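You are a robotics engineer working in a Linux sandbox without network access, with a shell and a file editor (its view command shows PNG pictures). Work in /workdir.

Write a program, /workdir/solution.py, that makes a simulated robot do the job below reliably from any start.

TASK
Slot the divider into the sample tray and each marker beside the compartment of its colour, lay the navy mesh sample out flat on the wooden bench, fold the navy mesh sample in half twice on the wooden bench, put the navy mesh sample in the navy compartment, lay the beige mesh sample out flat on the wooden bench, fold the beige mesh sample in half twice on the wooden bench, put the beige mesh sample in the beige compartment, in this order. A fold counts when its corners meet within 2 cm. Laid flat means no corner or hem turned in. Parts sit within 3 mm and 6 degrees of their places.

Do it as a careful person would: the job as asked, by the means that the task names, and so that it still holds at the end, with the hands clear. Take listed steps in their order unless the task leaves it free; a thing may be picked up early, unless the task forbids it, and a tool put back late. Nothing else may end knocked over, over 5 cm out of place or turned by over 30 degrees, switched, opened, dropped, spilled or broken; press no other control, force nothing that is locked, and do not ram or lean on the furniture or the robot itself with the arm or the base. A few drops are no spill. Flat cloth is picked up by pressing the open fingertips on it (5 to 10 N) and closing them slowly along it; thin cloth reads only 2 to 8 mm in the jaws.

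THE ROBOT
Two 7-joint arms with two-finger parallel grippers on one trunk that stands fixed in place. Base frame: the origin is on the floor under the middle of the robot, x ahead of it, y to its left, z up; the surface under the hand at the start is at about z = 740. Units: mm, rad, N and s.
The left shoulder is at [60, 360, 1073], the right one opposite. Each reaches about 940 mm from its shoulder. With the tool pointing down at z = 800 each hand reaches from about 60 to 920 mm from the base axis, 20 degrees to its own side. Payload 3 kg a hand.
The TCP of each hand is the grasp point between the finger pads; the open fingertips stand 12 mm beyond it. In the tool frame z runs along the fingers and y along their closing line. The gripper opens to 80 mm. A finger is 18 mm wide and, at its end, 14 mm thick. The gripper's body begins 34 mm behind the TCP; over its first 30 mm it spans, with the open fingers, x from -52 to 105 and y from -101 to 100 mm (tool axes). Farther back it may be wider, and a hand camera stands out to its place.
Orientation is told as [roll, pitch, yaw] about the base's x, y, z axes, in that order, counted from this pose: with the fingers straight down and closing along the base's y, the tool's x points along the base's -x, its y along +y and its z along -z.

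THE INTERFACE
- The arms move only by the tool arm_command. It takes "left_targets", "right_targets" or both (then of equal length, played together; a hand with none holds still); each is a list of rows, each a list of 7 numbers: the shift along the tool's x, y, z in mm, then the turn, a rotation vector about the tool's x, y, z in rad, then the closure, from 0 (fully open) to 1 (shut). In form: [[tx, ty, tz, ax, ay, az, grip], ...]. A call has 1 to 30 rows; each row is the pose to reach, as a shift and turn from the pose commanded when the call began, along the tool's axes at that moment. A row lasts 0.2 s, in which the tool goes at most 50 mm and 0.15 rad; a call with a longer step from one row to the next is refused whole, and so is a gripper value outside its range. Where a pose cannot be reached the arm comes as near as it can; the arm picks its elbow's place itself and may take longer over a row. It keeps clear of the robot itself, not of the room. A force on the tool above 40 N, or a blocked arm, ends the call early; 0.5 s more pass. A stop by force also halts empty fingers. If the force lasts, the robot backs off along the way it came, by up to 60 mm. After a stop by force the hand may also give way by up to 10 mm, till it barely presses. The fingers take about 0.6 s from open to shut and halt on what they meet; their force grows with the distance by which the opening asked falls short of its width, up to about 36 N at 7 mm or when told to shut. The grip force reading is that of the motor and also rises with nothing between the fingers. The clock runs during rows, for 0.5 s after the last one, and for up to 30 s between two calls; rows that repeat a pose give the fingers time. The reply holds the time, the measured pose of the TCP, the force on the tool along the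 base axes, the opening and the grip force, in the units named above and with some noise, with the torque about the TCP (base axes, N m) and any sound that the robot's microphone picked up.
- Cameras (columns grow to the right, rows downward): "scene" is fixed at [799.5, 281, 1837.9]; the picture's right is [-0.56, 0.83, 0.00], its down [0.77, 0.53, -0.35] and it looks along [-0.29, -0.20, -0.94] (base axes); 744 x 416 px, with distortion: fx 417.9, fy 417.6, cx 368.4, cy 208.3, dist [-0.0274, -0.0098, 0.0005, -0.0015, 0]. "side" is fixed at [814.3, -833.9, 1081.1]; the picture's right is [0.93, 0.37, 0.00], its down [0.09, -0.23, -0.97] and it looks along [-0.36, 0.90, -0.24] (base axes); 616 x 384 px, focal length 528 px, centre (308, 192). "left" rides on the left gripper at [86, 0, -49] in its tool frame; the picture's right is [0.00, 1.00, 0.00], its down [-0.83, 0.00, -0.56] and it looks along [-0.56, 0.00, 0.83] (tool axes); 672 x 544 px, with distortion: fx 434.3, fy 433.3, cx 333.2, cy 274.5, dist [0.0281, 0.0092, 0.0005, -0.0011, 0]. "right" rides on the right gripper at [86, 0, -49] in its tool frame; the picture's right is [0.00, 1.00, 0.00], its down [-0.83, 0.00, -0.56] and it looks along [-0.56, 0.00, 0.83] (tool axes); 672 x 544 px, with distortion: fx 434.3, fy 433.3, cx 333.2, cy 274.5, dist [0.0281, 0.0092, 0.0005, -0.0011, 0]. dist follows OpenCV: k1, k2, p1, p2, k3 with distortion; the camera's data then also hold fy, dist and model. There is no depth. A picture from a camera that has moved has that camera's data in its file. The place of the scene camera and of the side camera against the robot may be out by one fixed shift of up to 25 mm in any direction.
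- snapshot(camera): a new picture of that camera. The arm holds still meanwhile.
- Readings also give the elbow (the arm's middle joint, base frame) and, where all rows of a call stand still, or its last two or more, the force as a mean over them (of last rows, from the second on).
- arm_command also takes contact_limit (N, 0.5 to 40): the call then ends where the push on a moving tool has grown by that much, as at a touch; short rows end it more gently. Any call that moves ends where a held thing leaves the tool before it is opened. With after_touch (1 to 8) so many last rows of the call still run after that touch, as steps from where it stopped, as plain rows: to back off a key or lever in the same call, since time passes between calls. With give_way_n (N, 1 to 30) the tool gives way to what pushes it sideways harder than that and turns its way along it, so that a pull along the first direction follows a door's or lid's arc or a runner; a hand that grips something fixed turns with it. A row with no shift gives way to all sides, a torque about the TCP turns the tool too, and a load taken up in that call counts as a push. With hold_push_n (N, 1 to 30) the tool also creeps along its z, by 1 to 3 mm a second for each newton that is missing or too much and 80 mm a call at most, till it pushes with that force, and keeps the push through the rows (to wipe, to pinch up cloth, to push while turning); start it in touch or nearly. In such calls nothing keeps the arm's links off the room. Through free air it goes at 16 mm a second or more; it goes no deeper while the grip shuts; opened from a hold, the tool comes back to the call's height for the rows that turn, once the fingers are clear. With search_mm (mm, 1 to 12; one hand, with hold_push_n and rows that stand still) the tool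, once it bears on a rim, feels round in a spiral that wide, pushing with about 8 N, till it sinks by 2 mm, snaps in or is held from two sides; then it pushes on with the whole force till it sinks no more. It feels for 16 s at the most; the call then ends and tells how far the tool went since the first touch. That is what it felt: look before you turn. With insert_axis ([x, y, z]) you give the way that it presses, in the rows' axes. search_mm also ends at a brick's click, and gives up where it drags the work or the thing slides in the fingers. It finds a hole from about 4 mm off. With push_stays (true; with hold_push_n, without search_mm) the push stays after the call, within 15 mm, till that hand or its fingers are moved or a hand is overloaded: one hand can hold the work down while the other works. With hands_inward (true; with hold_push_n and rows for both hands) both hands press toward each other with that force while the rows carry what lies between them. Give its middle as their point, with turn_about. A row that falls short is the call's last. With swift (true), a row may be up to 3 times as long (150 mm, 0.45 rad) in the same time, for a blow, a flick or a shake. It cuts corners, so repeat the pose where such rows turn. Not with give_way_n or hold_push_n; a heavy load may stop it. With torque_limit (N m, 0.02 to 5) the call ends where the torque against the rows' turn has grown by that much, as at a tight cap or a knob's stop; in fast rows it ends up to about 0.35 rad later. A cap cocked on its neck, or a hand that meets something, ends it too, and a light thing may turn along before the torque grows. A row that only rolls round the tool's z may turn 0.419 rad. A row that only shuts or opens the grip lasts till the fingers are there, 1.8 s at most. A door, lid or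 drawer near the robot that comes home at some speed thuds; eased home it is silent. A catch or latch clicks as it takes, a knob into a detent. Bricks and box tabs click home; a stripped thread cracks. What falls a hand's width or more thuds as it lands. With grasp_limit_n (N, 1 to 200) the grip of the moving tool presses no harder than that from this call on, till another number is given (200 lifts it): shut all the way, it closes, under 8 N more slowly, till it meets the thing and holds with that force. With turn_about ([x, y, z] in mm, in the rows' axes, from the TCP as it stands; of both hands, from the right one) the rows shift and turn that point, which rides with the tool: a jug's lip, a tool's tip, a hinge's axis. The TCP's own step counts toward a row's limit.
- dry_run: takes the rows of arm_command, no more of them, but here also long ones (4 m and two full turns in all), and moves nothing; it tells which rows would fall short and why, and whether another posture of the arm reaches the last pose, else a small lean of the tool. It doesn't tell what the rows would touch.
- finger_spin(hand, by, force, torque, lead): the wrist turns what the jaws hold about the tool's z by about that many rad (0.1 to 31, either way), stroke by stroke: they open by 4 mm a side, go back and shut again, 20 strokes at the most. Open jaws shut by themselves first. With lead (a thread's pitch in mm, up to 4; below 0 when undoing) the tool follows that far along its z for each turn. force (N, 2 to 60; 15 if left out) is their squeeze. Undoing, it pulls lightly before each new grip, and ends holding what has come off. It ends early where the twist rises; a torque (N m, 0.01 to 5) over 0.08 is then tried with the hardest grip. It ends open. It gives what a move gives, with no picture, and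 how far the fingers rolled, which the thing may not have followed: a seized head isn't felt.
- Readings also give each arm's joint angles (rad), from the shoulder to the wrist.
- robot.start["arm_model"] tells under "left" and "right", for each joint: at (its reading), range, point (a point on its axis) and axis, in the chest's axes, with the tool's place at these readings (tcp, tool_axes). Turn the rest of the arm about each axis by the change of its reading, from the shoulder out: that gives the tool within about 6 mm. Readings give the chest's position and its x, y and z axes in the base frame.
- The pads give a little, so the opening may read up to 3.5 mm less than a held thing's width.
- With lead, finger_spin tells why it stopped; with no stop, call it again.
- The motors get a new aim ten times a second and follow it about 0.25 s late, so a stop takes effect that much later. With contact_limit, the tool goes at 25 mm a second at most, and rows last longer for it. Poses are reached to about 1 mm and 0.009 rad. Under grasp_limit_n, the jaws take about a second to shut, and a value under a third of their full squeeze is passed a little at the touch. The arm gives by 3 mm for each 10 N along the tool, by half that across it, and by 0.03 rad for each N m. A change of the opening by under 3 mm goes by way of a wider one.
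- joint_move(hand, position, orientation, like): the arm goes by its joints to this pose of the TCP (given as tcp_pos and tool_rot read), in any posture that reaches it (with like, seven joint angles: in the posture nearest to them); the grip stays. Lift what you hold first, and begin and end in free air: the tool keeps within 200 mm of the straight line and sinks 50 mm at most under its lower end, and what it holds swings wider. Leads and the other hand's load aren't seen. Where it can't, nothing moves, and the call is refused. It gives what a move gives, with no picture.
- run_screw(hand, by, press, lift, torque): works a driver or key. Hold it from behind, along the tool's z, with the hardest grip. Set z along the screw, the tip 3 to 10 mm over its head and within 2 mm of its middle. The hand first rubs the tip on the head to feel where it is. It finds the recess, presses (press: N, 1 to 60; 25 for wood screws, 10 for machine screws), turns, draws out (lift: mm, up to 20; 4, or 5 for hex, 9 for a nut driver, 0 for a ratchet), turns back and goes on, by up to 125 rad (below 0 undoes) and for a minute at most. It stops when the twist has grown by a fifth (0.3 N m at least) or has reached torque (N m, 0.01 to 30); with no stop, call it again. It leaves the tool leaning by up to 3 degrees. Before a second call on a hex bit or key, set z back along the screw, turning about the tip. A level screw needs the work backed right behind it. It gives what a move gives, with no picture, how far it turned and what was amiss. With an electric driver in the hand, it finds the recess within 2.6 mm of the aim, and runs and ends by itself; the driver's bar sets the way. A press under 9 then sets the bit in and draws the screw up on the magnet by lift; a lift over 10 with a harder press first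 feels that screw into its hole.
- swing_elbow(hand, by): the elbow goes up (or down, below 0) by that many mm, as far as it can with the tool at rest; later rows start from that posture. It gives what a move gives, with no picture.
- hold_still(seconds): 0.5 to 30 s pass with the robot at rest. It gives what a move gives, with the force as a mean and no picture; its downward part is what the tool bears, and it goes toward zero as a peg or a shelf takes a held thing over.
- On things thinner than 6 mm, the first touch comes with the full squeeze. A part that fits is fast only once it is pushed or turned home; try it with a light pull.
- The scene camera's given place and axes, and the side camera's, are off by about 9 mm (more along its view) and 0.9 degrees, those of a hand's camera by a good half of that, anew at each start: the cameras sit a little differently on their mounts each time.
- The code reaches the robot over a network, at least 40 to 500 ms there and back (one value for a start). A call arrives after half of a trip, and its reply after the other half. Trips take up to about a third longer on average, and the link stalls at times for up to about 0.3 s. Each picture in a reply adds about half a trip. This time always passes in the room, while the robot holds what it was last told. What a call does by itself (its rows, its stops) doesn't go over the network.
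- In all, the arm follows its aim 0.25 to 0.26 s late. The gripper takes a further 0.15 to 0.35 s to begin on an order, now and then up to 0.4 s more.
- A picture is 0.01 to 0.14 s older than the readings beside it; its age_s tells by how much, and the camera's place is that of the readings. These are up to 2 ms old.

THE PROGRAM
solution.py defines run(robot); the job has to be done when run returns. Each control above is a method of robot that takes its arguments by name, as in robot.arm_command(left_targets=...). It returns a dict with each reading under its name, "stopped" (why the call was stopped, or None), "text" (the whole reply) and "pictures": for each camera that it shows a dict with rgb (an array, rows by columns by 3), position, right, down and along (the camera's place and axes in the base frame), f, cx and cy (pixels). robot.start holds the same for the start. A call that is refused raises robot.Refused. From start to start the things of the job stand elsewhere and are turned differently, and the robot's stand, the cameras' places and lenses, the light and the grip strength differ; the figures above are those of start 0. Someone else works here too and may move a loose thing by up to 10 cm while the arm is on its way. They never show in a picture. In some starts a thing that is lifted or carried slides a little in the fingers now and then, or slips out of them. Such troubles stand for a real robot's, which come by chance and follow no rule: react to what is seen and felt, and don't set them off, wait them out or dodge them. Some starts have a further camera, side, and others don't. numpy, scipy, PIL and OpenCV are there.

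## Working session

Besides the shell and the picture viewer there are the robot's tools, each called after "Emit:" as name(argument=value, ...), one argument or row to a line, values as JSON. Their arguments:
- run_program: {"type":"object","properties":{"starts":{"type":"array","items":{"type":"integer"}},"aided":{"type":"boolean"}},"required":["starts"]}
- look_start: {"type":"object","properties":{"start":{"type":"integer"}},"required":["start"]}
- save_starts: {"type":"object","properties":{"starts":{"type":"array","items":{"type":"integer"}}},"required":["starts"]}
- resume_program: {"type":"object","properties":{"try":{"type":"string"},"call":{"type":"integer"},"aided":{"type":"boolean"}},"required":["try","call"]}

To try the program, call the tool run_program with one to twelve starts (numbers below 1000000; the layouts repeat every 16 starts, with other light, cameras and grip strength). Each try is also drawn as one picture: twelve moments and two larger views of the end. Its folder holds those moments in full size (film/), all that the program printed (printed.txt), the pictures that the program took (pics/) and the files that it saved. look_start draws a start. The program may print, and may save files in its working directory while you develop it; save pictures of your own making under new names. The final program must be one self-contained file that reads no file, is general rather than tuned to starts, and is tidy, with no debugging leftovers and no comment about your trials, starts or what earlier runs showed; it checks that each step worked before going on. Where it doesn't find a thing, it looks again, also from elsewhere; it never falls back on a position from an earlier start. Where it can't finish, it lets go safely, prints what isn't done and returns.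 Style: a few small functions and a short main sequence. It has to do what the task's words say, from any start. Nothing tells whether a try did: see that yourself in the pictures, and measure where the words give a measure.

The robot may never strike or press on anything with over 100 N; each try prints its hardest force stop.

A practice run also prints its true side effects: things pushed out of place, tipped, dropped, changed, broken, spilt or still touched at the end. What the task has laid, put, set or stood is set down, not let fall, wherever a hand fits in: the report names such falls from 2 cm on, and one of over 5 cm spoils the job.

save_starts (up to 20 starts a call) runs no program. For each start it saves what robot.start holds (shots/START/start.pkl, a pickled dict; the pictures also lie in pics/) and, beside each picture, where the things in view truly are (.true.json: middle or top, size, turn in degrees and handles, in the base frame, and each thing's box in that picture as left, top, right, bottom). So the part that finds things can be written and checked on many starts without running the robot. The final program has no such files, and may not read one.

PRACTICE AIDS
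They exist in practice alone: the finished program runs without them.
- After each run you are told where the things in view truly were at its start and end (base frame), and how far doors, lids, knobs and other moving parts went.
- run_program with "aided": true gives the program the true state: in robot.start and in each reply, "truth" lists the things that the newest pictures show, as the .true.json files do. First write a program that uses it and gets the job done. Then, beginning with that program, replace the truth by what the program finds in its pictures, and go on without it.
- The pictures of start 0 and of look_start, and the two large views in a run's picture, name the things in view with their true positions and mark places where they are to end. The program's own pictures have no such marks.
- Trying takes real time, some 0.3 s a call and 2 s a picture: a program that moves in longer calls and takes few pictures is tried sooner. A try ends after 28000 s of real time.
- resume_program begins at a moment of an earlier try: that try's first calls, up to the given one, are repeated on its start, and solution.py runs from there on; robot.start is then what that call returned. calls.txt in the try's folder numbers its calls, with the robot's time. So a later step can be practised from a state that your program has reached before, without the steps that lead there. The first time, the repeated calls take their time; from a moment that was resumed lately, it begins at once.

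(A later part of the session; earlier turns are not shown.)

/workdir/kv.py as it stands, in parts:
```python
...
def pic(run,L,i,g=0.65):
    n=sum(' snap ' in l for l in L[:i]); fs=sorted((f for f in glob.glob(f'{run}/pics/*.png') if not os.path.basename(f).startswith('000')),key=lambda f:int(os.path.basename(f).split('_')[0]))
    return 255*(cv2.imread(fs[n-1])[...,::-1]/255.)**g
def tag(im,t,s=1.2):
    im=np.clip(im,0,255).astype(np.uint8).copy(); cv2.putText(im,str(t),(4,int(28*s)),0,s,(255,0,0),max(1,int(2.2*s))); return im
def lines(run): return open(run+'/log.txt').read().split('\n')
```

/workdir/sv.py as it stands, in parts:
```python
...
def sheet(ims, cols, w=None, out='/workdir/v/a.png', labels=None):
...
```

```bash
cd /workdir && cat pp.py; grep -n -B12 -A1 'below left' runs/046_start312/log.txt | head -40 | cut -c1-200; ls runs/046_start312/pics | head -80 | tr '\n' ' '; cat kv.py
```

```text
exec(open('kv.py').read()); import sys
r=glob.glob('runs/'+sys.argv[1]+'*')[0]; a=int(sys.argv[2]); cols=int(sys.argv[3]); w=int(sys.argv[4]); b=int(sys.argv[5]) if len(sys.argv)>5 else 9999
n=lambda f:int(os.path.basename(f).split('_')[0])
fs=sorted((f for f in glob.glob(r+'/pics/*.png') if a<=n(f)<=b),key=n)
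fs=[f for k,f in enumerate(fs) if not (k and n(f)-n(fs[k-1])<=3 and f.split('_')[-1]==fs[k-1].split('_')[-1] and 'side' not in f and os.environ.get('ALL') is None)]
ims=[tag(cv2.resize(255*(cv2.imread(f)[...,::-1]/255.)**0.7,(500,400)),os.path.basename(f)[:-4]) for f in fs]
sheet(ims,cols,w=w)
255-  #204 snap left
256-still left [1.36, 0.88]
257-  #205 snap right
258-still right [1.78, 2.37]
259-  #206 arm_c 2s t=382  l [380.9, 157.7, 786.0] f[-0.6, 0.6, -0.6] w50.2 r [380.8, -143.2, 785.3] f[-1.2, -0.5, -0.2] w49.8
260-  #207 arm_c 4s t=384  l [382.0, 155.5, 756.9] f[0.1, -0.3, -0.3] w50.2 r [380.8, -142.6, 757.0] f[0.6, -0.1, -0.6] w49.8
261-  #208 arm_c 5s t=386  l [382.2, 155.5, 755.3] f[-1.2, 2.1, 6.3] w50.2 r [380.9, -142.8, 755.8] f[0.3, 0.4, 2.7] w49.8
262-  #209 arm_c 17s t=389  l [381.1, 136.8, 755.6] f[0.5, 1.1, 2.8] w4.5 r [380.3, -123.6, 755.1] f[-1.8, -0.9, 13.2] w4.2
263-pinched [4.5, 4.2] [[381.0, 137.0, 756.0], [380.0, -124.0, 755.0]] 6 0
264-  #210 arm_c 14s t=392  l [360.2, 188.9, 1049.8] f[0.2, -0.3, -0.3] w4.5 r [359.2, -71.6, 1047.9] f[0.2, 0.5, -0.1] w4.1
265-  #211 arm_c 19s t=396  l [531.9, 189.2, 818.4] f[-0.7, 0.4, 0.8] w4.5 r [530.0, -70.8, 821.7] f[0.3, -0.4, -0.4] w4.1
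266-  #212 snap left
267:below left []
268-  #213 snap right
--
321-  #256 snap left
322-still left [0.3, 0.84]
323-  #257 snap right
324-still right [2.06, 0.44]
325-  #258 arm_c 2s t=484  l [385.1, 168.2, 785.0] f[0.4, 0.7, 0.0] w49.9 r [378.6, -130.9, 785.5] f[0.0, -0.2, 0.5] w49.5
326-  #259 arm_c 3s t=485  l [384.0, 168.0, 757.6] f[-0.2, 0.4, 0.6] w49.9 r [378.7, -127.0, 755.8] f[0.2, -0.5, 0.5] w49.5
327-  #260 arm_c 4s t=487  l [384.2, 168.3, 755.3] f[-1.6, 0.6, 8.4] w49.9 r [378.8, -127.1, 755.3] f[-0.7, -1.3, 6.5] w49.4
328-  #261 arm_c 14s t=490  l [384.2, 149.1, 755.5] f[0.6, 1.7, 3.6] w4.4 r [379.8, -108.8, 755.8] f[-0.3, -1.6, 6.1] w3.9
329-pinched [4.4, 3.9] [[384.0, 149.0, 756.0], [380.0, -109.0, 756.0]] 6 0
330-  #262 arm_c 12s t=493  l [362.3, 187.8, 1048.0] f[-0.3, -0.7, -0.4] w4.4 r [357.1, -71.2, 1047.2] f[-0.4, 0.2, -0.9] w4.0
331-  #263 arm_c 17s t=497  l [530.2, 185.2, 820.1] f[-0.4, -0.5, -0.4] w4.4 r [533.2, -70.3, 821.5] f[-0.2, 0.0, 0.2] w4.0
332-  #264 snap left
333:below left []
334-  #265 snap right
--
387-  #308 snap left
388-still left [0.49, 1.73]
389-  #309 snap right
390-still right [0.34, 1.09]
391-  #310 arm_c 1s t=583  l [384.6, 163.9, 785.8] f[-0.2, 0.0, 0.5] w49.5 r [383.2, -135.2, 785.9] f[-0.5, 0.7, -0.3] w49.9
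392-  #311 arm_c 2s t=585  l [383.9, 162.9, 756.2] f[0.1, -0.2, -1.1] w49.5 r [386.5, -133.1, 757.5] f[-0.3, -0.1, -0.2] w49.9
393-  #312 arm_c 3s t=586  l [383.9, 162.5, 755.7] f[0.3, 0.3, 1.6] w49.5 r [386.7, -133.1, 755.1] f[-1.8, -1.7, 8.6] w49.9
394-  #313 arm_c 10s t=590  l [383.0, 144.2, 755.7] f[1.3, 1.0, 4.5] w4.2 r [386.1, -114.7, 755.5] f[-0.4, -2.2, 7.9] w4.1
395-pinched [4.2, 4.1] [[383.0, 144.0, 756.0], [386.0, -115.0, 756.0]] 6 0
396-  #314 arm_c 8s t=593  l [363.0, 189.3, 1049.2] f[0.1, -0.3, -0.1] w4.2 r [362.3, -71.7, 1047.9] f[1.0, -0.8, -0.6] w4.1
000_left.json 000_left.png 000_right.json 000_right.png 000_scene.json 000_scene.png 000_side.json 000_side.png 005_right.json 005_right.png 008_right.json 008_right.png 012_right.json 012_right.png 016_right.json 016_right.png 021_left.json 021_left.png 026_right.json 026_right.png 030_right.json 030_right.png 034_right.json 034_right.png 040_right.json 040_right.png 051_right.json 051_right.png 081_right.json 081_right.png 084_right.json 084_right.png 088_right.json 088_right.png 092_right.json 092_right.png 097_right.json 097_right.png 108_right.json 108_right.png 129_right.json 129_right.png 133_right.json 133_right.png 136_right.json 136_right.png 141_right.json 141_right.png 153_right.json 153_right.png 173_right.json 173_right.png 177_left.json 177_left.png 180_left.json 180_left.png 182_left.json 182_left.png 187_left.json 187_left.png 188_right.json 188_right.png 203_left.json 203_left.png 205_left.json 205_left.png 207_left.json 207_left.png 213_left.json 213_left.png 214_right.json 214_right.png 232_left.json 232_left.png 234_left.json 234_left.png 236_left.json 236_left.png 241_left.json 241_left.png exec(open('/workdir/sv.py').read())
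def kv(p):
    v=pickle.load(open(p,'rb')); K=v['inner']
    return View(dict(rgb=v['rgb'],position=v['place'],right=v['frame'][:,0],down=v['frame'][:,1],along=v['frame'][:,2],f=K[0,0],fy=K[1,1],cx=K[0,2],cy=K[1,2]),v['lens'])
import re, os
def hm(m,lo,span): return cv2.applyColorMap((np.clip((m.height-lo)/span,0,1)*255).astype(np.uint8),cv2.COLORMAP_TURBO)[...,::-1]
def gam(v): r=v.rgb; return 255*(r/255)**(0.6 if np.median(r[150:350,250:420])<110 else 1.3)
def crop(p,box=(90,390,130,530),size=(280,210)):
    if not os.path.exists(p): return np.zeros((size[1],size[0],3))
    return cv2.resize(gam(kv(p))[box[0]:box[1],box[2]:box[3]],size,interpolation=cv2.INTER_AREA)
def smp(pre,c,reach,z):
    V=[kv(f'{pre}_{k}.pkl') for k in range(3)]
    return Sample(V,c,V[0].on_plane(V[0].inner[:2,2]-[0,55],z)[0],reach,z)
import glob
def pic(run,L,i,g=0.65):
    n=sum(' snap ' in l for l in L[:i]); fs=sorted((f for f in glob.glob(f'{run}/pics/*.png') if not os.path.basename(f).startswith('000')),key=lambda f:int(os.path.basename(f).split('_')[0]))
    return 255*(cv2.imread(fs[n-1])[...,::-1]/255.)**g
def tag(im,t,s=1.2):
    im=np.clip(im,0,255).astype(np.uint8).copy(); cv2.putText(im,str(t),(4,int(28*s)),0,s,(255,0,0),max(1,int(2.2*s))); return im
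def lines(run): return open(run+'/log.txt').read().split('\n')
```

```bash
cd /workdir && cat > t27.py <<'E'
exec(open('kv.py').read()); import sys
ims=[]
for r in sorted(glob.glob('runs/%s_*'%sys.argv[1])):
    L=lines(r); c=0
    for i,l in enumerate(L):
        if l.startswith('below') and c<int(sys.argv[2]):
            c+=1; ims.append(tag(cv2.resize(pic(r,L,i),(448,363)),r[-3:]+l[5:30],0.8))
sheet(ims,6,w=320)
E
python3 t27.py 046 2; for r in runs/046_*; do echo $r $(grep -c 'below.*\[\]' $r/log.txt) $(grep -c 'below' $r/log.txt) $(grep -c '^fold1' $r/log.txt) $(grep RIGID $r/log.txt) $(grep zone $r/log.txt); done
```

```text
runs/046_start312 14 16 0 RIGID 627.777 zone 313.252 8.41 0.0
runs/046_start313 14 16 0 RIGID 727.933 zone 313.403 -0.863 0.0
runs/046_start314 1 8 3 RIGID 740.588 zone 263.403 48.919 0.144
runs/046_start315 12 14 0 RIGID 674.497 zone 313.672 9.162 0.0
runs/046_start316 10 16 2 RIGID 616.847 zone 363.601 54.272 0.0
runs/046_start317 14 16 0 RIGID 623.716 zone 311.838 8.696 0.0
runs/046_start318 15 16 0 RIGID 710.345 zone 313.249 3.186 0.0
runs/046_start319 12 16 2 RIGID 701.734 zone 315.587 -3.488 0.0
runs/046_start320 1 2 0 RIGID 1067.221 zone 313.385 102.47 0.012
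runs/046_start321 12 16 0 RIGID 803.173 zone 314.131 -45.639 0.0
runs/046_start322 0 4 2 RIGID 662.627 zone 263.231 52.268 0.153
runs/046_start323 0 4 2 RIGID 741.474 zone 265.137 -95.437 0.233
```

View /workdir/v/a.png

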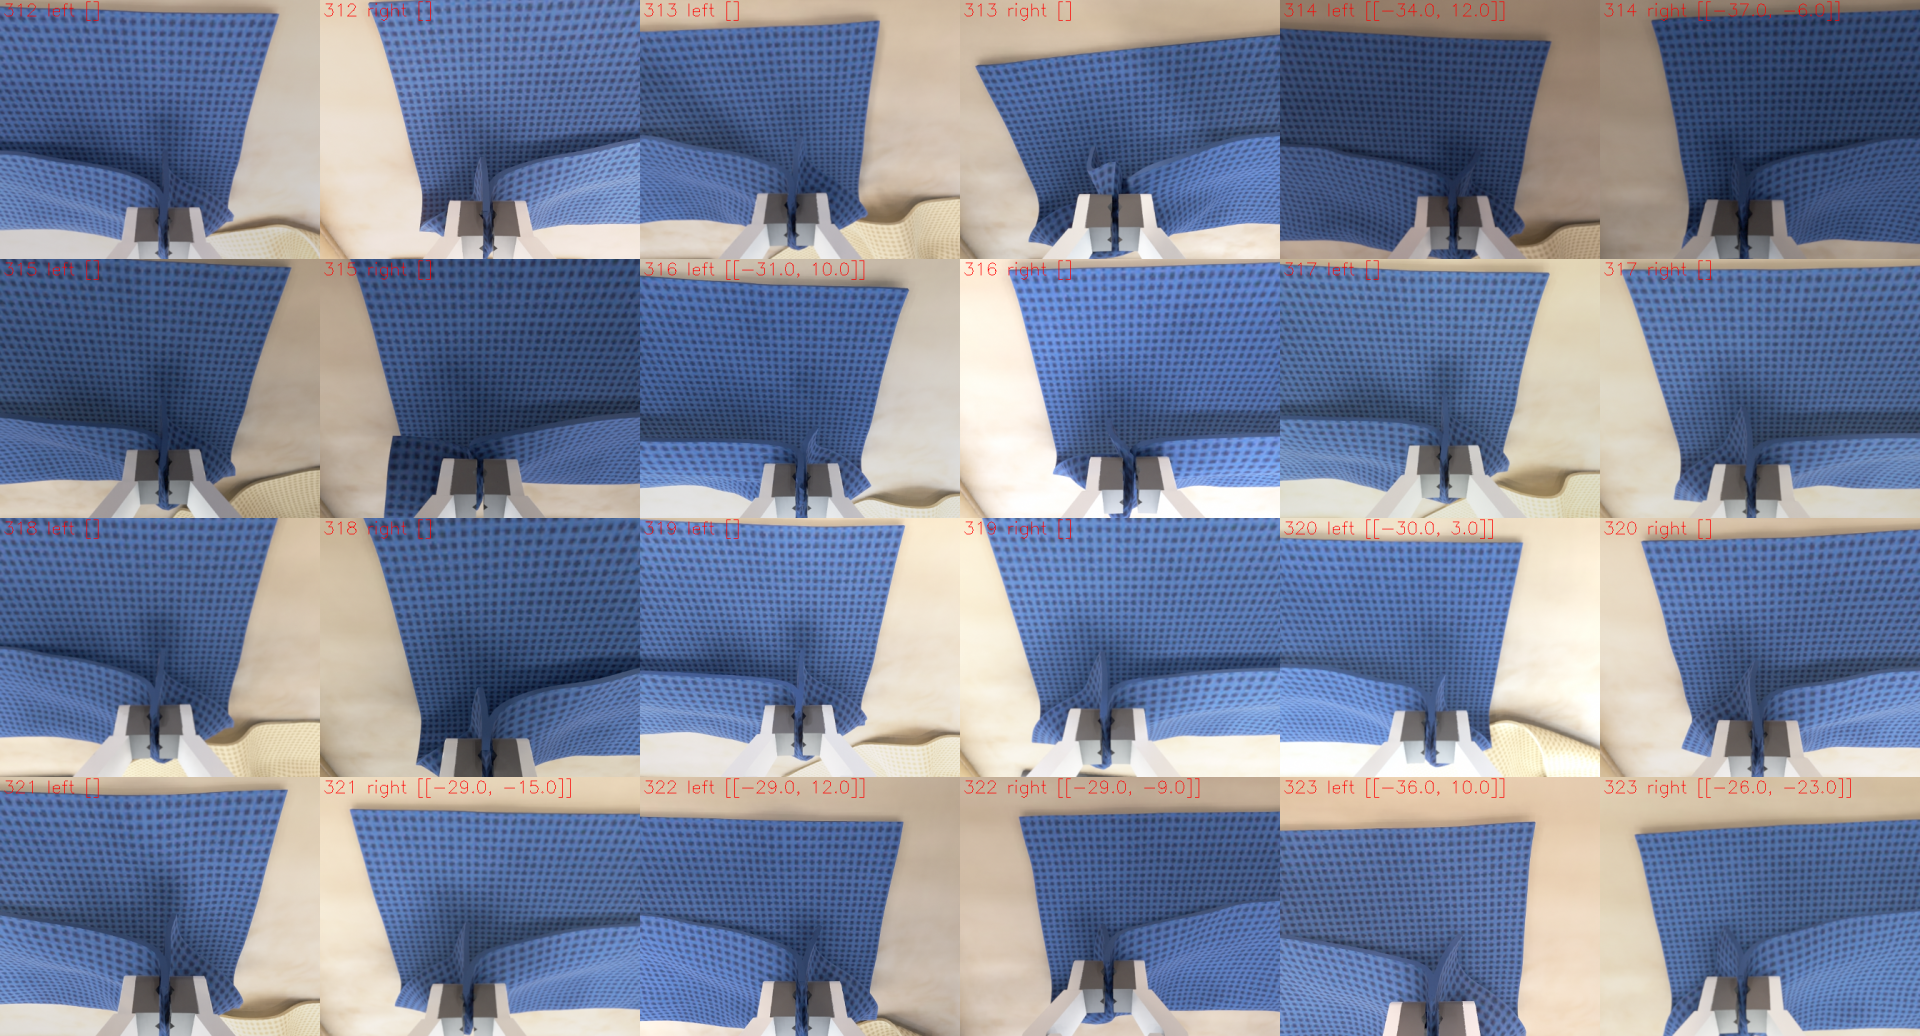

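```bash
cd /workdir && grep -n -A22 'def corner_below' lib_045/70_fold.py | head -12; grep -n -A22 'def fold_first' lib_045/70_fold.py; grep -h '^below' runs/045_*/log.txt | awk '{print $2,$3,$4}' | tr '\n' ' '; echo; grep -h '^below' runs/046_*/log.txt | grep -v '\[\]'| awk '{print $2,$3,$4}' | tr '\n' ' '; for k in 314 316 319 322 323 320; do echo == $k; grep -v '^  #' runs/046_start$k/log.txt | sed -n '/RIGID/,$p' | grep -v -E '^still|below.*\[\]|STACK False' | sed 's/\.0\b//g' | cut -c1-150 > /tmp/l$k.txt; done; cat /tmp/l314.txt
```

```text
322:    def corner_below(self, hand, colour):
323-        """The corner of the lower half that lies before a hand, or None."""
324-        spot = at(self.arms.pos(hand) + [-55, 50 * SIDE[hand], 0], BENCH + 3)
325-        near = Sample([self.arms.photo(hand)], colour, spot, 130)
326-        corners = [corner for corner in near.corners if span(corner.point, spot) < 55 and corner.legs.sum(0) @ [1, -SIDE[hand], 0] > 1.9]
327-        log('below', hand, [(corner.point - spot)[:2].round().tolist() for corner in corners])
328-        return min(corners, key=lambda corner: corner.point[0]).point if corners else None
329-
330-    def inspect(self, colour, lower, legs, layers, floor=BENCH):
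331-        """Looks at a fold's open corner: returns its outermost place, and how far the top layer is inside the lowest.
332-
333-        Where the top layer hides the others, it goes by where they were seen before. None if the corner is not neat.
349:    def fold_first(self, colour, hem):
350-        """Hangs the flat sample by its near hem, lays the lower half out and brings the hem back over it.
351-
352-        Returns the strip's open corners, the left one first, or None if they do not meet.
353-        """
354-        if not self.pinch(hem, colour):
355-            return None
356-        width = self.hang(hem, (-130, 310), 50)
357-        self.last_seen[colour] = self.middle + [50, 50, 0]
358-        if width and self.sweep([(-100, 305), (-50, 260), (75, 155), (60, 125), (25, 85)], width, 50, step=28):
359-            below = [self.corner_below(hand, colour) for hand in HANDS]
360-            if all(corner is not None for corner in below) and abs(span(*below) - LONG) < 15:
361-                along = unit(below[0] - below[1])
362-                across = np.cross(along, UP)
363-                self.land(np.mean(below, 0) + across * 13 + along * 3, along, -across, width)
364-                log('fold1', width, span(*below), *below)
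365-                ends = [self.inspect(colour, corner, np.array([across, -SIDE[hand] * along]), 2) for hand, corner in zip(HANDS, below)]
366-                return [end[0] for end in ends] if all(end and span(end[1]) < P['tol1'] for end in ends) else None
367-            if self.sweep([(175, 320), (145, 280), (-10, 130), (-110, 60)], width):
368-                self.land(self.middle - [135, 0, 0], vec(0, 1, 0), vec(-1, 0, 0), width)
369-        self.set_down()
370-        return None
371-
left [[-4.0, 6.0]] right []  left [[-11.0, 3.0]] right [[-21.0, -3.0]] left [[-11.0, 11.0]] right [[-6.0, -9.0]] left [[-12.0, -3.0]] right [[-10.0, -5.0]] left []  right [[-3.0, -6.0]] left [[-9.0, 8.0]] right [[-3.0, 3.0]] left [[2.0, 9.0]] right [[-6.0, -15.0]] left [[-6.0, -1.0]] right [[-4.0, -9.0]] left [[-9.0, 5.0]] right [[-5.0, -19.0]] left [[-8.0, 5.0]] right [[-3.0, -2.0]] left [[-16.0, 5.0]] right [[-8.0, -1.0]] left [[-15.0, 3.0]] right [[-11.0, -3.0]] left [[-1.0, 9.0]] right [[-3.0, -8.0]] left [[-7.0, 6.0]] right [[5.0, -11.0]] left [[10.0, 23.0]] right [[-30.0, -7.0]] left [[-12.0, 2.0]] right [[-13.0, -2.0]] left [[-10.0, 10.0]] right [[-6.0, -4.0]] left [[-15.0, 0.0]] right [[11.0, -18.0]] left [[-9.0, 11.0]] right [[-4.0, -7.0]] left [[-10.0, -2.0]] right [[4.0, -19.0]] left []  right [[6.0, -15.0]] left [[-12.0, 9.0]] right []  left [[-12.0, -5.0]] right [[11.0, -22.0]] left [[1.0, -8.0]] right [[30.0, -12.0]] 
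left [[-31.0, 13.0]] left [[-26.0, 18.0]] left [[-32.0, 12.0]] right [[-12.0, -26.0]] left [[-34.0, 12.0]] right [[-37.0, -6.0]] left [[-5.0, 16.0]] right [[-30.0, -0.0]] left [[-32.0, 13.0]] left [[-37.0, 6.0]] right [[-32.0, -9.0]] left [[-24.0, 15.0]] left [[-29.0, 20.0]] left [[-31.0, 10.0]] left [[-27.0, 9.0]] left [[-17.0, 2.0]] right [[-12.0, -20.0]] left [[8.0, 19.0]] right [[-21.0, 1.0]] right [[-14.0, -24.0]] right [[-29.0, -18.0]] right [[-16.0, -17.0]] left [[-9.0, 20.0]] right [[-19.0, -6.0]] left [[-19.0, 16.0]] right [[-16.0, -18.0]] left [[-30.0, 3.0]] right [[-29.0, -15.0]] right [[-20.0, -19.0]] right [[-29.0, -18.0]] right [[-34.0, -19.0]] left [[-29.0, 12.0]] right [[-29.0, -9.0]] left [[-21.0, 23.0]] right [[-35.0, 5.0]] left [[-36.0, 10.0]] right [[-26.0, -23.0]] left [[1.0, 25.0]] right [[-15.0, -11.0]] == 314
== 316
== 319
== 322
== 323
== 320
RIGID 740.588
zone 263.403 48.919 0.144
see s01 navy 55489 True [388, 348] 275 258 129 [120, 60] 
lay wide 0 0
pinched [6.1, 4.2] [[431, 451, 758], [359, 223, 756]] 6 0
taut True 239.164 363.2
see s02 navy 73221 True [588, 85] 385 299 63.1 [120, 46, 104] 
lay hem -1 0
pinched [4.3, 4.1] [[536, 258, 756], [419, 32, 756]] 6 1
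taut True 254.131 262.201
see s03 navy 105188 True [463, 59] 379 297 91 [120, 64, 120, 120] 
lay hem -1 0
pinched [4.2, 4.3] [[331, 184, 756], [335, -76, 756]] 6 1
see s04 navy 109665 True [462, 50] 381 302 88.5 [120, 65, 120, 120] 
lay hem -1 0
pinched [4.5, 4.5] [[332, 183, 756], [329, -72, 756]] 6 1
taut True 255.213 261.701
see s05 navy 112304 True [465, 57] 382 300 90 [120, 120, 120, 120] FLAT
FLAT navy 1473.529
pinched [4.1, 4.2] [[334, 188, 756], [332, -70, 757]] 6 0
below left [[-34, 12]]
below right [[-37, -6]]
fold1 258.208 375.824 [404.33, 290.73, 743] [402.07, -85.09, 743]
inspect 2 s06 beyond [3, 9] exp [-2, -5] hump 3 z 7 6
inspect 2 s07 beyond [4, 3] exp [-2, 13] hump 5 z 9 8
STRIP True
pinched [10.5] [[464, 242, 760]] 9 2
inspect 4 s08 beyond [5, 7] exp [5, 7] hump 4 z 15 13
fold2 [0.04, 0.61]
oblique 1
STACK True
tray_near 0.84 [-0.07, 2.67, 0]
pinched [15.2] [[459, 7, 763]] 14 4
see s09 navy 28548 True [443, -324] 189 156 90 [100, 108, 120, 120] 
inspect 4 s10 beyond [7, 9] exp [7, 6] hump 7 z 14 16
stowed [81.84, 100.51] [19.32, 27.44, 43.16] [-0.78, -3.03]
oblique 2
STOWED navy 1805.56
see s11 beige 62256 True [687, 361] 346 247 117.8 [120, 44, 120] 
lay drag 0 0
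drag left True [685.81, 210.32, 740.27] [412.25, -89.38, 768]
pinched [4.9] [[673, 222, 756]] 5 0
see s12 beige 93651 True [479, 103] 351 313 113.6 [120, 120, 120] 
lay hem 1 0
pinched [6.9, 4.3] [[564, 258, 757], [608, 39, 756]] 6 1
taut True 223.319 258.8
see s13 beige 112536 True [484, 43] 385 299 90.7 [120, 120, 120, 120] FLAT
FLAT beige 1987.455
pinched [4.4, 7.6] [[353, 169, 756], [357, -91, 757]] 6 0
below left [[-5, 16]]
below right [[-30, -0]]
fold1 260.337 376.969 [432.32, 294.72, 743] [409.61, -81.56, 743]
inspect 2 s14 beyond [3, 1] exp [-2, -2] hump 9 z 5 6
inspect 2 s15 beyond [3, 28] exp [-6, 32] hump 27 z 34 9
STRIP False
see s16 beige 56647 True [488, 103] 392 154 86.1 [60, 68, 120, 120] 
lay thread 0 258
pinched [4.8, 6.6] [[455, 223, 760], [453, -0, 760]] 4 1
taut True 223.008 243.5
see s17 beige 82594 True [514, 31] 381 229 89.5 [120, 120] 
lay hem -1 0
pinched [4.4, 4.2] [[417, 161, 756], [420, -99, 756]] 6 1
see s18 beige 112859 True [460, 54] 384 299 90.6 [120, 120, 120, 120] FLAT
FLAT beige 2373.559
pinched [4, 4.2] [[328, 181, 757], [331, -75, 756]] 6 0
below left [[-32, 13]]
STRIP False
see s19 beige 109592 False [446, 55] 384 291 90 [120, 120] 
see s20 beige 112322 True [442, 56] 383 298 89.3 [120, 120, 120, 120] 
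lay hem -1 0
pinched [4.7, 4.3] [[316, 186, 756], [310, -69, 757]] 6 1
taut True 254.573 262.004
see s21 beige 112379 True [459, 55] 383 299 90 [120, 120, 120, 120] 
lay hem 1 0
pinched [4.4, 4.2] [[588, 184, 756], [593, -78, 756]] 6 1
see s22 beige 112016 True [478, 67] 384 299 88.6 [120, 120, 120, 120] 
lay hem -1 0
pinched [4.3, 3.9] [[354, 201, 756], [346, -58, 756]] 6 1
taut True 258.757 262.101
see s23 beige 113003 True [458, 54] 383 300 89 [120, 120, 120, 120] FLAT
FLAT beige 2959.806
pinched [4.8, 4] [[329, 188, 756], [325, -72, 756]] 6 0
below left [[-37, 6]]
below right [[-32, -9]]
fold1 260.826 376.105 [402.2, 284.93, 743] [405.79, -91.15, 743]
inspect 2 s24 beyond [2, 7] exp [-10, -4] hump 4 z 9 8
inspect 2 s25 beyond [3, 3] exp [-2, 13] hump 6 z 9 8
STRIP True
pinched [10.3] [[455, 235, 758]] 9 2
inspect 4 s26 beyond [1, 8] exp [0, -3] hump 3 z 14 13
fold2 [-1.26, -11.26]
oblique 3
STACK True
tray_near 0.73 [0.04, -0.13, 0]
pinched [15.8] [[459, -8, 763]] 14 4
see s27 beige 27775 True [640, -317] 193 161 92.7 [44, 108, 120, 116] 
inspect 4 s28 beyond [10, 7] exp [2, 22] hump 33 z 38 16
stowed [88.65, 99.16] [24.58, 33.75, 53.5] None
oblique 4
see s29 beige 29243 True [642, -317] 198 165 94 [48, 80, 120, 120] 
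lay drag 0 0
drag right False [613.04, -297.4, 758.73] [427.36, 202.37, 768]
pinched [9] [[615, -298, 772]] 5 1
see s30 beige 29544 True [635, -316] 199 161 91.2 [88, 104, 120, 120] 
lay drag 0 0
drag right False [645.35, -313.47, 763.56] [429.28, 203.88, 768]
pinched [4.5] [[646, -313, 770]] 5 1
see s31 beige 38403 True [485, 96] 316 176 111.8 [65] 
lay wide 0 0
pinched [8.4, 9] [[419, 189, 759], [550, 4, 756]] 6 0
taut True 225.777 282.302
see s32 beige 46309 True [529, 26] 388 203 92.2 [72, 54, 92, 84, 49] 
lay thread 0 7
pinched [7.7, 4.4] [[480, 58, 762], [590, -128, 759]] 4 1
see s33 beige 47443 True [533, 18] 389 200 92.2 [70, 52, 64, 50] 
lay wide 0 0
pinched [8.9, 6.4] [[555, 178, 764], [580, -115, 759]] 6 0
taut True 294.489 387.003
see s34 beige 64531 False [543, 81] 460 235 100.4 [77, 120] 
see s35 beige 63166 True [542, 79] 460 233 100.5 [78, 120] 
lay thread 0 58
pinched [4.5, 4.4] [[453, 116, 756], [606, -46, 759]] 4 1
taut True 223.104 244.015
see s36 beige 106556 True [515, 27] 380 302 89.4 [120, 120, 120] 
lay hem -1 0
pinched [4.8, 5.4] [[385, 158, 757], [383, -103, 756]] 6 1
see s37 beige 113435 True [461, 46] 383 301 90.2 [120, 120, 120, 120] 
lay hem 1 0
```

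```bash
cd /workdir; for k in 320 322; do echo == $k; cat /tmp/l$k.txt | cut -c1-110; done
```

```text
== 320
RIGID 1067.221
zone 313.385 102.47 0.012
see s01 navy 55445 True [439, 399] 274 258 128.4 [120, 52] 
lay wide 0 0
pinched [6.6, 4.5] [[480, 492, 758], [406, 275, 756]] 6 0
taut True 228.83 352.301
see s02 navy 72246 True [648, 123] 384 308 59.1 [120, 84] 
lay hem -1 0
pinched [5.4, 5.5] [[599, 298, 756], [472, 81, 756]] 6 1
taut True 251.051 262.4
see s03 navy 112276 True [518, 113] 382 301 90 [120, 120, 120] 
lay hem -1 0
pinched [5.2, 4.5] [[384, 243, 756], [381, -15, 756]] 6 1
taut True 258.22 260.701
see s04 navy 111821 True [517, 102] 382 301 88.7 [120, 120, 120] 
lay hem -1 0
pinched [4.5, 4.9] [[388, 232, 755], [379, -22, 756]] 6 1
taut True 254.278 259.403
see s05 navy 112042 True [516, 102] 382 301 88.7 [120, 120, 120] 
lay hem -1 0
pinched [3.7, 8.1] [[384, 237, 756], [383, -21, 756]] 6 1
see s06 navy 112647 True [515, 104] 382 301 88.4 [120, 120, 120] 
lay hem -1 0
pinched [5.6, 5.1] [[384, 240, 755], [377, -20, 756]] 6 1
see s07 navy 102608 True [515, 105] 380 297 91.5 [76, 120, 105, 120] 
lay hem 1 0
pinched [4.5, 5] [[635, 233, 755], [623, -19, 756]] 6 1
taut True 252.081 261.1
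see s08 navy 110830 True [538, 118] 383 297 87.1 [120, 120, 120] 
lay hem -1 0
pinched [5.7, 5.9] [[412, 253, 756], [400, -5, 755]] 6 1
taut True 258.669 260.3
see s09 navy 104740 True [514, 98] 383 298 91.9 [84, 120, 120] 
lay hem -1 0
pinched [4.7, 4.6] [[382, 218, 755], [381, -38, 756]] 6 1
taut True 257 261.001
see s10 navy 111458 True [513, 105] 383 298 91.2 [120, 120, 120] 
lay hem -1 0
pinched [4.6, 4.9] [[381, 226, 756], [384, -28, 756]] 6 1
taut True 254.414 259.202
see s11 navy 111809 True [515, 104] 382 300 90.7 [120, 120, 120] 
lay hem -1 0
pinched [4.3, 5.2] [[381, 231, 756], [382, -26, 755]] 6 1
taut True 257.201 260.206
see s12 navy 112906 True [518, 106] 384 302 91.6 [120, 120, 120] 
lay hem -1 0
pinched [4.5, 4.4] [[383, 231, 756], [386, -30, 755]] 6 1
see s13 navy 104127 True [519, 111] 381 298 92.1 [60, 120, 120] 
lay hem -1 0
pinched [4.2, 5] [[384, 234, 756], [388, -26, 755]] 6 1
see s14 navy 103131 True [516, 118] 377 298 91.9 [60, 120, 120] 
lay hem -1 0
pinched [4.4, 4.5] [[382, 243, 756], [383, -15, 756]] 6 1
taut True 257.5 261.1
see s15 navy 112452 True [517, 113] 383 302 90.4 [120, 120, 120] 
lay hem -1 0
pinched [5.1, 4.2] [[381, 242, 756], [384, -19, 755]] 6 1
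see s16 navy 112633 True [521, 116] 383 302 89.8 [120, 120, 120] 
lay hem -1 0
pinched [6.9, 8.1] [[385, 244, 756], [387, -14, 756]] 6 1
see s17 navy 112434 True [518, 116] 382 301 90.3 [120, 120, 120] 
lay hem -1 0
pinched [5.2, 3.8] [[383, 243, 755], [383, -17, 755]] 6 1
see s18 navy 111794 True [519, 118] 383 302 91.2 [120, 120, 120] 
lay hem -1 0
pinched [4.6, 6.7] [[386, 240, 756], [392, -14, 756]] 6 1
taut True 253.576 260.609
see s19 navy 104776 True [513, 103] 380 299 91.6 [52, 120, 120] 
lay hem -1 0
pinched [4.9, 4.7] [[380, 227, 756], [382, -30, 756]] 6 1
taut True 256.809 259.503
see s20 navy 100907 True [516, 108] 377 300 91 [48, 88, 120] 
lay thread 0 351
pinched [4.3, 6.8] [[380, 236, 756], [387, 12, 756]] 4 1
taut False 224.388 252.702
see s21 navy 62680 True [509, 120] 303 275 122.9 [120] 
lay wide 0 0
pinched [4.4, 8] [[501, 274, 755], [602, 51, 763]] 6 0
taut True 245.029 281.401
see s22 navy 85374 True [566, 51] 377 278 97.8 [85, 120] 
lay thread 0 458
pinched [5.2, 0.1] [[442, 168, 755], [470, -50, 758]] 4 1
see s23 navy 85008 True [562, 54] 385 275 97.1 [100, 120] 
lay thread 0 425
pinched [6.8, 4.3] [[469, 160, 756], [506, -78, 758]] 4 1
taut True 241.52 263.305
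see s24 navy 77929 True [572, 96] 380 213 90.9 [120, 80, 120] 
lay hem -1 0
pinched [7.1, 4.3] [[480, 226, 755], [492, -34, 755]] 6 1
see s25 navy 111942 True [508, 104] 384 300 92 [120, 120, 120, 120] FLAT
FLAT navy 4116.436
pinched [5.5, 5.4] [[374, 226, 755], [379, -33, 756]] 6 0
below left [[-30, 3]]
== 322
RIGID 662.627
zone 263.231 52.268 0.153
see s01 navy 55809 True [389, 348] 275 258 128.5 [120, 60] 
lay wide 0 0
pinched [5.9, 6.9] [[420, 443, 757], [359, 224, 756]] 6 0
taut True 227.471 317.708
see s02 navy 58096 True [517, 40] 371 255 90 [120, 54] 
lay thread 0 34
pinched [8.8, 5.1] [[476, 127, 759], [597, -55, 759]] 4 1
see s03 navy 57573 True [517, 45] 368 253 90.2 [120, 55] 
lay wide 0 1
pinched [12.7, 0] [[520, 181, 760], [565, -61, 756]] 6 0
see s04 navy 57159 True [516, 51] 376 241 89.7 [120, 62] 
lay thread 0 4
pinched [8.8, 4.4] [[482, 160, 759], [606, -18, 760]] 4 1
see s05 navy 59082 True [518, 53] 367 251 89.4 [120, 68] 
lay thread 0 3
pinched [4.4, 4.3] [[490, 113, 759], [611, -64, 760]] 4 1
taut True 214.263 212.8
see s06 navy 112095 True [504, 65] 380 305 87.2 [120, 120, 120, 120] FLAT
FLAT navy 1586.067
pinched [5.6, 4] [[380, 199, 757], [370, -58, 756]] 6 0
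below left [[-29, 12]]
below right [[-29, -9]]
fold1 257.202 379.421 [408.1, 295.3, 743] [407.07, -84.12, 743]
inspect 2 s07 beyond [2, 8] exp [-2, 4] hump 16 z 10 9
inspect 2 s08 beyond [2, 7] exp [-2, 13] hump 3 z 7 6
STRIP False
see s09 navy 57157 True [480, 112] 392 153 90 [120, 120] 
lay thread 0 507
pinched [7, 8.6] [[497, 229, 760], [490, -0, 760]] 4 1
see s10 navy 56299 True [481, 110] 384 154 89.7 [120, 120, 120] 
lay thread 0 355
pinched [8.4, 4.2] [[472, 217, 760], [466, -4, 760]] 4 1
see s11 navy 56300 True [482, 112] 387 155 89.7 [120, 120] 
lay thread 0 263
pinched [4.1, 10.6] [[450, 238, 760], [445, 19, 759]] 4 1
see s12 navy 57171 True [481, 113] 391 154 89.7 [120, 120, 120] 
lay thread 0 366
pinched [8, 8.3] [[519, 226, 760], [516, -1, 760]] 4 1
see s13 navy 56924 True [481, 110] 385 152 89.6 [120, 120, 120] 
lay thread 0 261
pinched [9.7, 4.6] [[443, 217, 760], [442, -9, 759]] 4 1
see s14 navy 57112 True [480, 112] 391 155 90.8 [120, 120, 120] 
lay thread 0 225
pinched [9.4, 5] [[470, 244, 759], [476, 20, 759]] 4 1
see s15 navy 56631 True [481, 114] 390 153 90.7 [120, 120, 120, 52] 
lay thread 0 158
pinched [8.7, 8.3] [[502, 196, 759], [502, -28, 759]] 4 1
see s16 navy 56044 True [481, 111] 382 152 90.4 [120, 120, 120, 52] 
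lay thread 0 79
pinched [9.4, 9] [[457, 196, 759], [457, -26, 760]] 4 1
see s17 navy 56319 True [480, 110] 387 152 90.5 [120, 120, 120, 120] 
lay thread 0 69
pinched [6.4, 4.8] [[503, 246, 759], [502, 24, 759]] 4 1
taut True 222.101 244.101
see s18 navy 56080 True [540, 40] 363 173 90 [52, 108] 
lay thread 0 31
pinched [0, 4.3] [[490, 178, 756], [483, -40, 758]] 4 1
see s19 navy 56107 True [537, 29] 377 168 88.3 [80, 54] 
lay drag 0 0
drag right False [511.11, -128.13, 746.44] [470.23, -117.73, 768]
pinched [5.4] [[529, -120, 756]] 5 1
see s20 navy 49090 True [473, 48] 439 177 93.1 [111] 
lay wide 0 0
pinched [0.1, 5] [[527, 220, 757], [458, -96, 760]] 6 0
see s21 navy 49429 True [465, 45] 450 184 89.1 [53, 111] 
lay wide 0 0
pinched [4.6, 5] [[484, 205, 756], [464, -123, 756]] 6 0
taut True 329.039 417.9
see s22 navy 75468 True [614, 80] 397 312 123.4 [52, 109, 120] 
lay hem -1 0
pinched [4.9, 6.1] [[442, 100, 756], [574, -110, 756]] 6 1
taut True 247.542 261.104
see s23 navy 110775 True [460, 61] 383 300 91.4 [120, 81, 120, 120] 
lay hem 1 0
pinched [4.4, 4.4] [[589, 196, 756], [575, -59, 757]] 6 1
taut True 254.947 260.101
see s24 navy 111761 True [488, 39] 383 298 92.8 [120, 120, 120, 120] FLAT
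FLAT navy 3183.731
pinched [6.6, 4.5] [[352, 161, 757], [366, -95, 757]] 6 0
below left [[-21, 23]]
below right [[-35, 5]]
fold1 256.394 376.183 [417.01, 305.63, 743] [403.15, -70.29, 743]
inspect 2 s25 beyond [5, 3] exp [-0, 10] hump 2 z 8 7
inspect 2 s26 beyond [3, 10] exp [4, -0] hump 9 z 7 7
STRIP True
pinched [12] [[475, 235, 758]] 9 2
inspect 4 s27 beyond [3, 18] exp [-1, 9] hump 4 z 15 13
fold2 [-3.96, -8.64]
oblique 1
STACK True
tray_near 0.86 [-1.73, 1.68, 0]
pinched [18.3] [[462, -6, 763]] 14 4
see s28 navy 27687 True [445, -331] 187 153 91.3 [120, 120, 120, 120] 
inspect none None [370.07, -427.55, 760.4]
stowed [78.04, 113.04] [24.02, 28.56, 38.8] None
oblique 2
see s30 navy 29609 True [447, -332] 197 156 90.4 [120, 120, 120, 120] 
lay drag 0 0
drag right False [457.96, -383.8, 761.96] [476.38, 221.95, 768]
pinched [4.5] [[458, -383, 770]] 5 1
see s31 navy 49795 True [481, 138] 383 187 100.5 [67] 
lay wide 0 0
pinched [4.7, 0] [[457, 258, 758], [440, 5, 764]] 6 0
see s32 navy 2471 True [421, 33] 59 57 87.5 [] 
lay drag 0 0
see s33 navy 3185 True [401, 66] 77 63 131.8 [56] 
lay drag 0 0
DONE 3864.918
```

```bash
cd /workdir && cat ms.py; for k in 323; do echo == $k; cat /tmp/l$k.txt | cut -c1-110; done; grep -h -A4 -E '^fold1' /tmp/l316.txt /tmp/l319.txt
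```

```text
import sys,cv2,numpy as np
# ms.py RUN cols width  start:n,n,n ...
run,cols,w=sys.argv[1],int(sys.argv[2]),int(sys.argv[3]); ims=[]
for a in sys.argv[4:]:
    s,ns=a.split(':')
    for n in ns.split(','):
        for k in (range(int(n.split('-')[0]),int(n.split('-')[-1])+1)):
            im=cv2.imread(f'/workdir/runs/{run}_start{s}/s{k:02d}.jpg')
            if im is None: continue
            im=cv2.resize(im[70:-130,50:-50],(w,w*460//560),interpolation=cv2.INTER_AREA); cv2.putText(im,f'{s}:{k}',(2,14),0,0.5,(0,0,255),2); ims.append(im)
ims+=[ims[0]*0]*(-len(ims)%cols)
cv2.imwrite('/workdir/v/a.png',np.vstack([np.hstack(ims[i:i+cols]) for i in range(0,len(ims),cols)]))
== 323
RIGID 741.474
zone 265.137 -95.437 0.233
see s01 navy 55575 True [391, 199] 274 258 128.5 [120, 60] 
lay wide 0 0
pinched [4.7, 6.5] [[352, 291, 758], [424, 84, 756]] 6 0
taut True 218.508 312.609
see s02 navy 89495 True [494, -73] 381 265 86 [120, 54, 64, 120] 
lay hem -1 0
pinched [5.5, 4.8] [[393, 60, 757], [377, -192, 757]] 6 1
see s03 navy 112066 True [464, -89] 382 299 89.4 [120, 120, 120, 120] FLAT
FLAT navy 1181.237
pinched [5.2, 4.2] [[337, 35, 757], [330, -208, 757]] 6 0
below left [[-36, 10]]
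below right [[-26, -23]]
fold1 242.982 375.08 [401.52, 136.51, 743] [414.31, -238.35, 743]
inspect 2 s04 beyond [1, 1] exp [-2, -8] hump 5 z 7 6
inspect 2 s05 beyond [3, 3] exp [-2, 3] hump 2 z 8 6
STRIP True
pinched [12.1] [[464, 83, 759]] 9 2
inspect 4 s06 beyond [7, 5] exp [6, -4] hump 3 z 13 13
fold2 [-0.92, -8.4]
oblique 1
STACK True
tray_near 0.86 [-0.69, 1.1, 0]
pinched [16.7] [[469, -162, 763]] 14 4
see s07 navy 27724 True [447, -480] 196 159 84.6 [120, 120] 
inspect 4 s08 beyond [3, 33] exp [-4, 34] hump 12 z 26 23
stowed [85.32, 116.84] [29.69, 36.81, 48.58] None
oblique 2
see s09 navy 29376 True [449, -479] 198 163 84 [48, 60, 120, 120] 
lay drag 0 0
drag right False [406.54, -511.6, 780.2] [478.01, 74.27, 768]
pinched [4.9] [[408, -512, 774]] 5 1
see s10 navy 50993 True [471, -7] 358 219 91.2 [] 
lay thread 0 51
pinched [6.2, 2.8] [[387, 112, 760], [388, -106, 766]] 4 1
taut True 218.007 242.005
see s11 navy 112310 True [484, -80] 381 301 0 [120, 120, 120, 120] FLAT
lay thread 0 1350
pinched [4.2, 4.2] [[320, 29, 757], [317, -188, 757]] 4 1
taut True 217.219 219.5
see s12 navy 101976 True [499, -92] 344 312 0.5 [120, 120, 120, 120] 
lay thread 0 805
pinched [4.7, 4.4] [[648, 16, 757], [652, -193, 758]] 4 1
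taut True 208.931 208.009
see s13 navy 102178 False [445, -99] 351 313 0 [120, 120, 120] 
lay thread 0 881
pinched [5.4, 4.8] [[352, 7, 757], [346, -208, 757]] 4 1
taut True 215.389 216.6
see s14 navy 71976 True [500, -94] 303 242 90.7 [120, 84, 72, 120] 
lay drag 0 48
drag right False [429.58, -227.68, 745.22] [472.14, -265.44, 768]
pinched [5.5] [[448, -227, 756]] 5 1
see s15 navy 44385 True [473, -83] 438 156 75.5 [] 
lay wide 0 0
pinched [7.2, 7.9] [[558, 53, 759], [459, -234, 760]] 6 0
taut True 303.504 325.602
see s16 navy 64364 True [571, -89] 326 301 58.4 [120, 120] 
lay thread 0 5
pinched [4.1, 5.9] [[539, 77, 757], [431, -113, 758]] 4 1
taut True 218.5 231.7
see s17 navy 111654 False [490, -87] 384 301 171.2 [120, 120, 120] 
lay thread 0 1295
pinched [4.5, 4.3] [[342, 48, 757], [304, -165, 757]] 4 1
taut True 216.738 220.002
see s18 navy 110914 True [477, -91] 378 305 0 [120, 120, 120, 120] 
lay thread 0 1289
pinched [4.5, 3.8] [[652, 11, 757], [648, -209, 759]] 4 1
taut True 220.244 231.218
see s19 navy 105293 False [434, -97] 364 301 1.9 [120, 120] 
lay drag 0 1009
drag right False [601.97, -187.64, 746.98] [472.14, -265.44, 768]
pinched [5] [[603, -170, 757]] 5 1
see s20 navy 63585 True [392, -95] 377 268 145.7 [80, 120] 
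lay thread 0 101
pinched [8, 4.3] [[367, 47, 759], [557, -64, 756]] 4 1
see s21 navy 63900 True [378, -97] 363 288 147.3 [120] 
lay thread 0 10
pinched [4.7, 4.3] [[356, 28, 759], [544, -88, 756]] 4 1
taut True 220.462 227.102
see s22 navy 102317 True [488, -69] 364 305 91.3 [120, 120, 108] 
lay hem -1 0
pinched [4.3, 4.3] [[357, 34, 757], [356, -189, 757]] 6 1
taut True 223.006 250.301
see s23 navy 112349 True [463, -95] 382 300 88.5 [120, 120, 120, 120] FLAT
FLAT navy 3179.915
pinched [4.5, 4.4] [[336, 33, 757], [330, -212, 757]] 6 0
below left [[1, 25]]
below right [[-15, -11]]
fold1 245.155 377.449 [443.01, 148.88, 743] [425.17, -228.15, 743]
inspect 2 s24 beyond [3, 11] exp [-4, 3] hump 4 z 8 7
inspect 2 s25 beyond [2, 2] exp [-2, 3] hump 2 z 9 7
STRIP True
pinched [7.2] [[499, 92, 758]] 9 2
inspect 2 s26 beyond [2, 9] exp [3, 11] hump 5 z 8 7
pinched [4.9] [[493, 84, 758]] 9 2
inspect 2 s27 beyond [5, 3] exp [11, 4] hump 25 z 5 7
see s28 navy 56660 True [506, -38] 387 156 87.3 [120, 120, 56] 
lay thread 0 360
pinched [8.4, 8.9] [[493, 70, 760], [481, -153, 760]] 4 1
see s29 navy 56375 True [506, -39] 387 152 86.6 [120, 120, 64, 88] 
lay thread 0 273
pinched [5.6, 8.8] [[479, 96, 760], [470, -126, 760]] 4 1
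see s30 navy 56651 True [503, -42] 391 155 87.6 [120, 120, 120] 
lay thread 0 385
pinched [7.8, 6] [[531, 71, 760], [527, -154, 760]] 4 1
see s31 navy 56543 True [504, -38] 385 151 87.7 [120, 120, 120, 120] 
lay thread 0 241
pinched [8, 8.2] [[460, 75, 760], [449, -150, 760]] 4 1
see s32 navy 56942 True [504, -36] 387 151 87.8 [120, 120, 120, 120] 
lay thread 0 200
pinched [6.3, 8.2] [[534, 45, 760], [524, -172, 762]] 4 1
see s33 navy 56523 True [503, -38] 387 150 87.3 [120, 120, 120, 120] 
lay thread 0 210
pinched [5.7, 8.8] [[474, 53, 760], [464, -171, 760]] 4 1
see s34 navy 56935 True [503, -40] 389 151 87.6 [120, 120, 120, 120] 
lay thread 0 124
pinched [8.1, 8.5] [[511, 87, 760], [503, -137, 760]] 4 1
see s35 navy 56716 True [502, -38] 388 151 87 [120, 120, 120, 120] 
lay thread 0 85
pinched [6.1, 7.1] [[449, 50, 760], [439, -174, 760]] 4 1
taut True 224.327 232
see s36 navy 76729 False [571, -81] 399 238 102.3 [120, 120, 71] 
see s37 navy 78955 True [569, -83] 399 239 101.7 [120, 120, 120, 66] 
lay hem 1 0
pinched [0.1, 4.3] [[646, 44, 758], [685, -190, 765]] 6 1
fold1 254.735 377.957 [520.08, 283.03, 743] [527.13, -94.86, 743]
inspect 2 s10 beyond [3, 3] exp [0, 9] hump 8 z 8 7
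inspect 2 s11 beyond [5, 4] exp [7, -5] hump 15 z 7 6
STRIP False
see s12 navy 57028 True [597, 90] 392 151 91.7 [116, 120, 120] 
--
fold1 256.734 375.761 [547.81, 302.74, 743] [517.35, -71.79, 743]
inspect none None [539.36, 306.95, 747.2]
inspect 2 s22 beyond [3, 2] exp [-2, -3] hump 2 z 6 7
STRIP False
see s23 navy 57383 True [600, 112] 388 151 86.1 [120, 120, 120, 52] 
--
fold1 249.708 376.279 [482.27, 241.44, 743] [473.98, -134.75, 743]
inspect 2 s06 beyond [3, 22] exp [5, 1] hump 4 z 7 6
inspect 2 s07 beyond [4, 2] exp [-8, 3] hump 3 z 8 8
STRIP False
see s08 navy 56781 True [546, 61] 397 149 86.9 [120, 120, 120] 
--
fold1 245.613 380.97 [470.54, 235.51, 743] [474.72, -145.44, 743]
inspect 2 s12 beyond [3, 21] exp [0, 5] hump 7 z 6 5
inspect 2 s13 beyond [6, 2] exp [0, 6] hump 3 z 6 6
STRIP False
see s14 navy 57511 True [543, 55] 393 152 90.4 [120, 120, 120] 
```

```bash
cd /workdir && python3 ms.py 046 6 320 320:3-8,16,20,21 322:9,10,17,18,19,20,22,23,24 323:11-16
```

```text
(no output)
```

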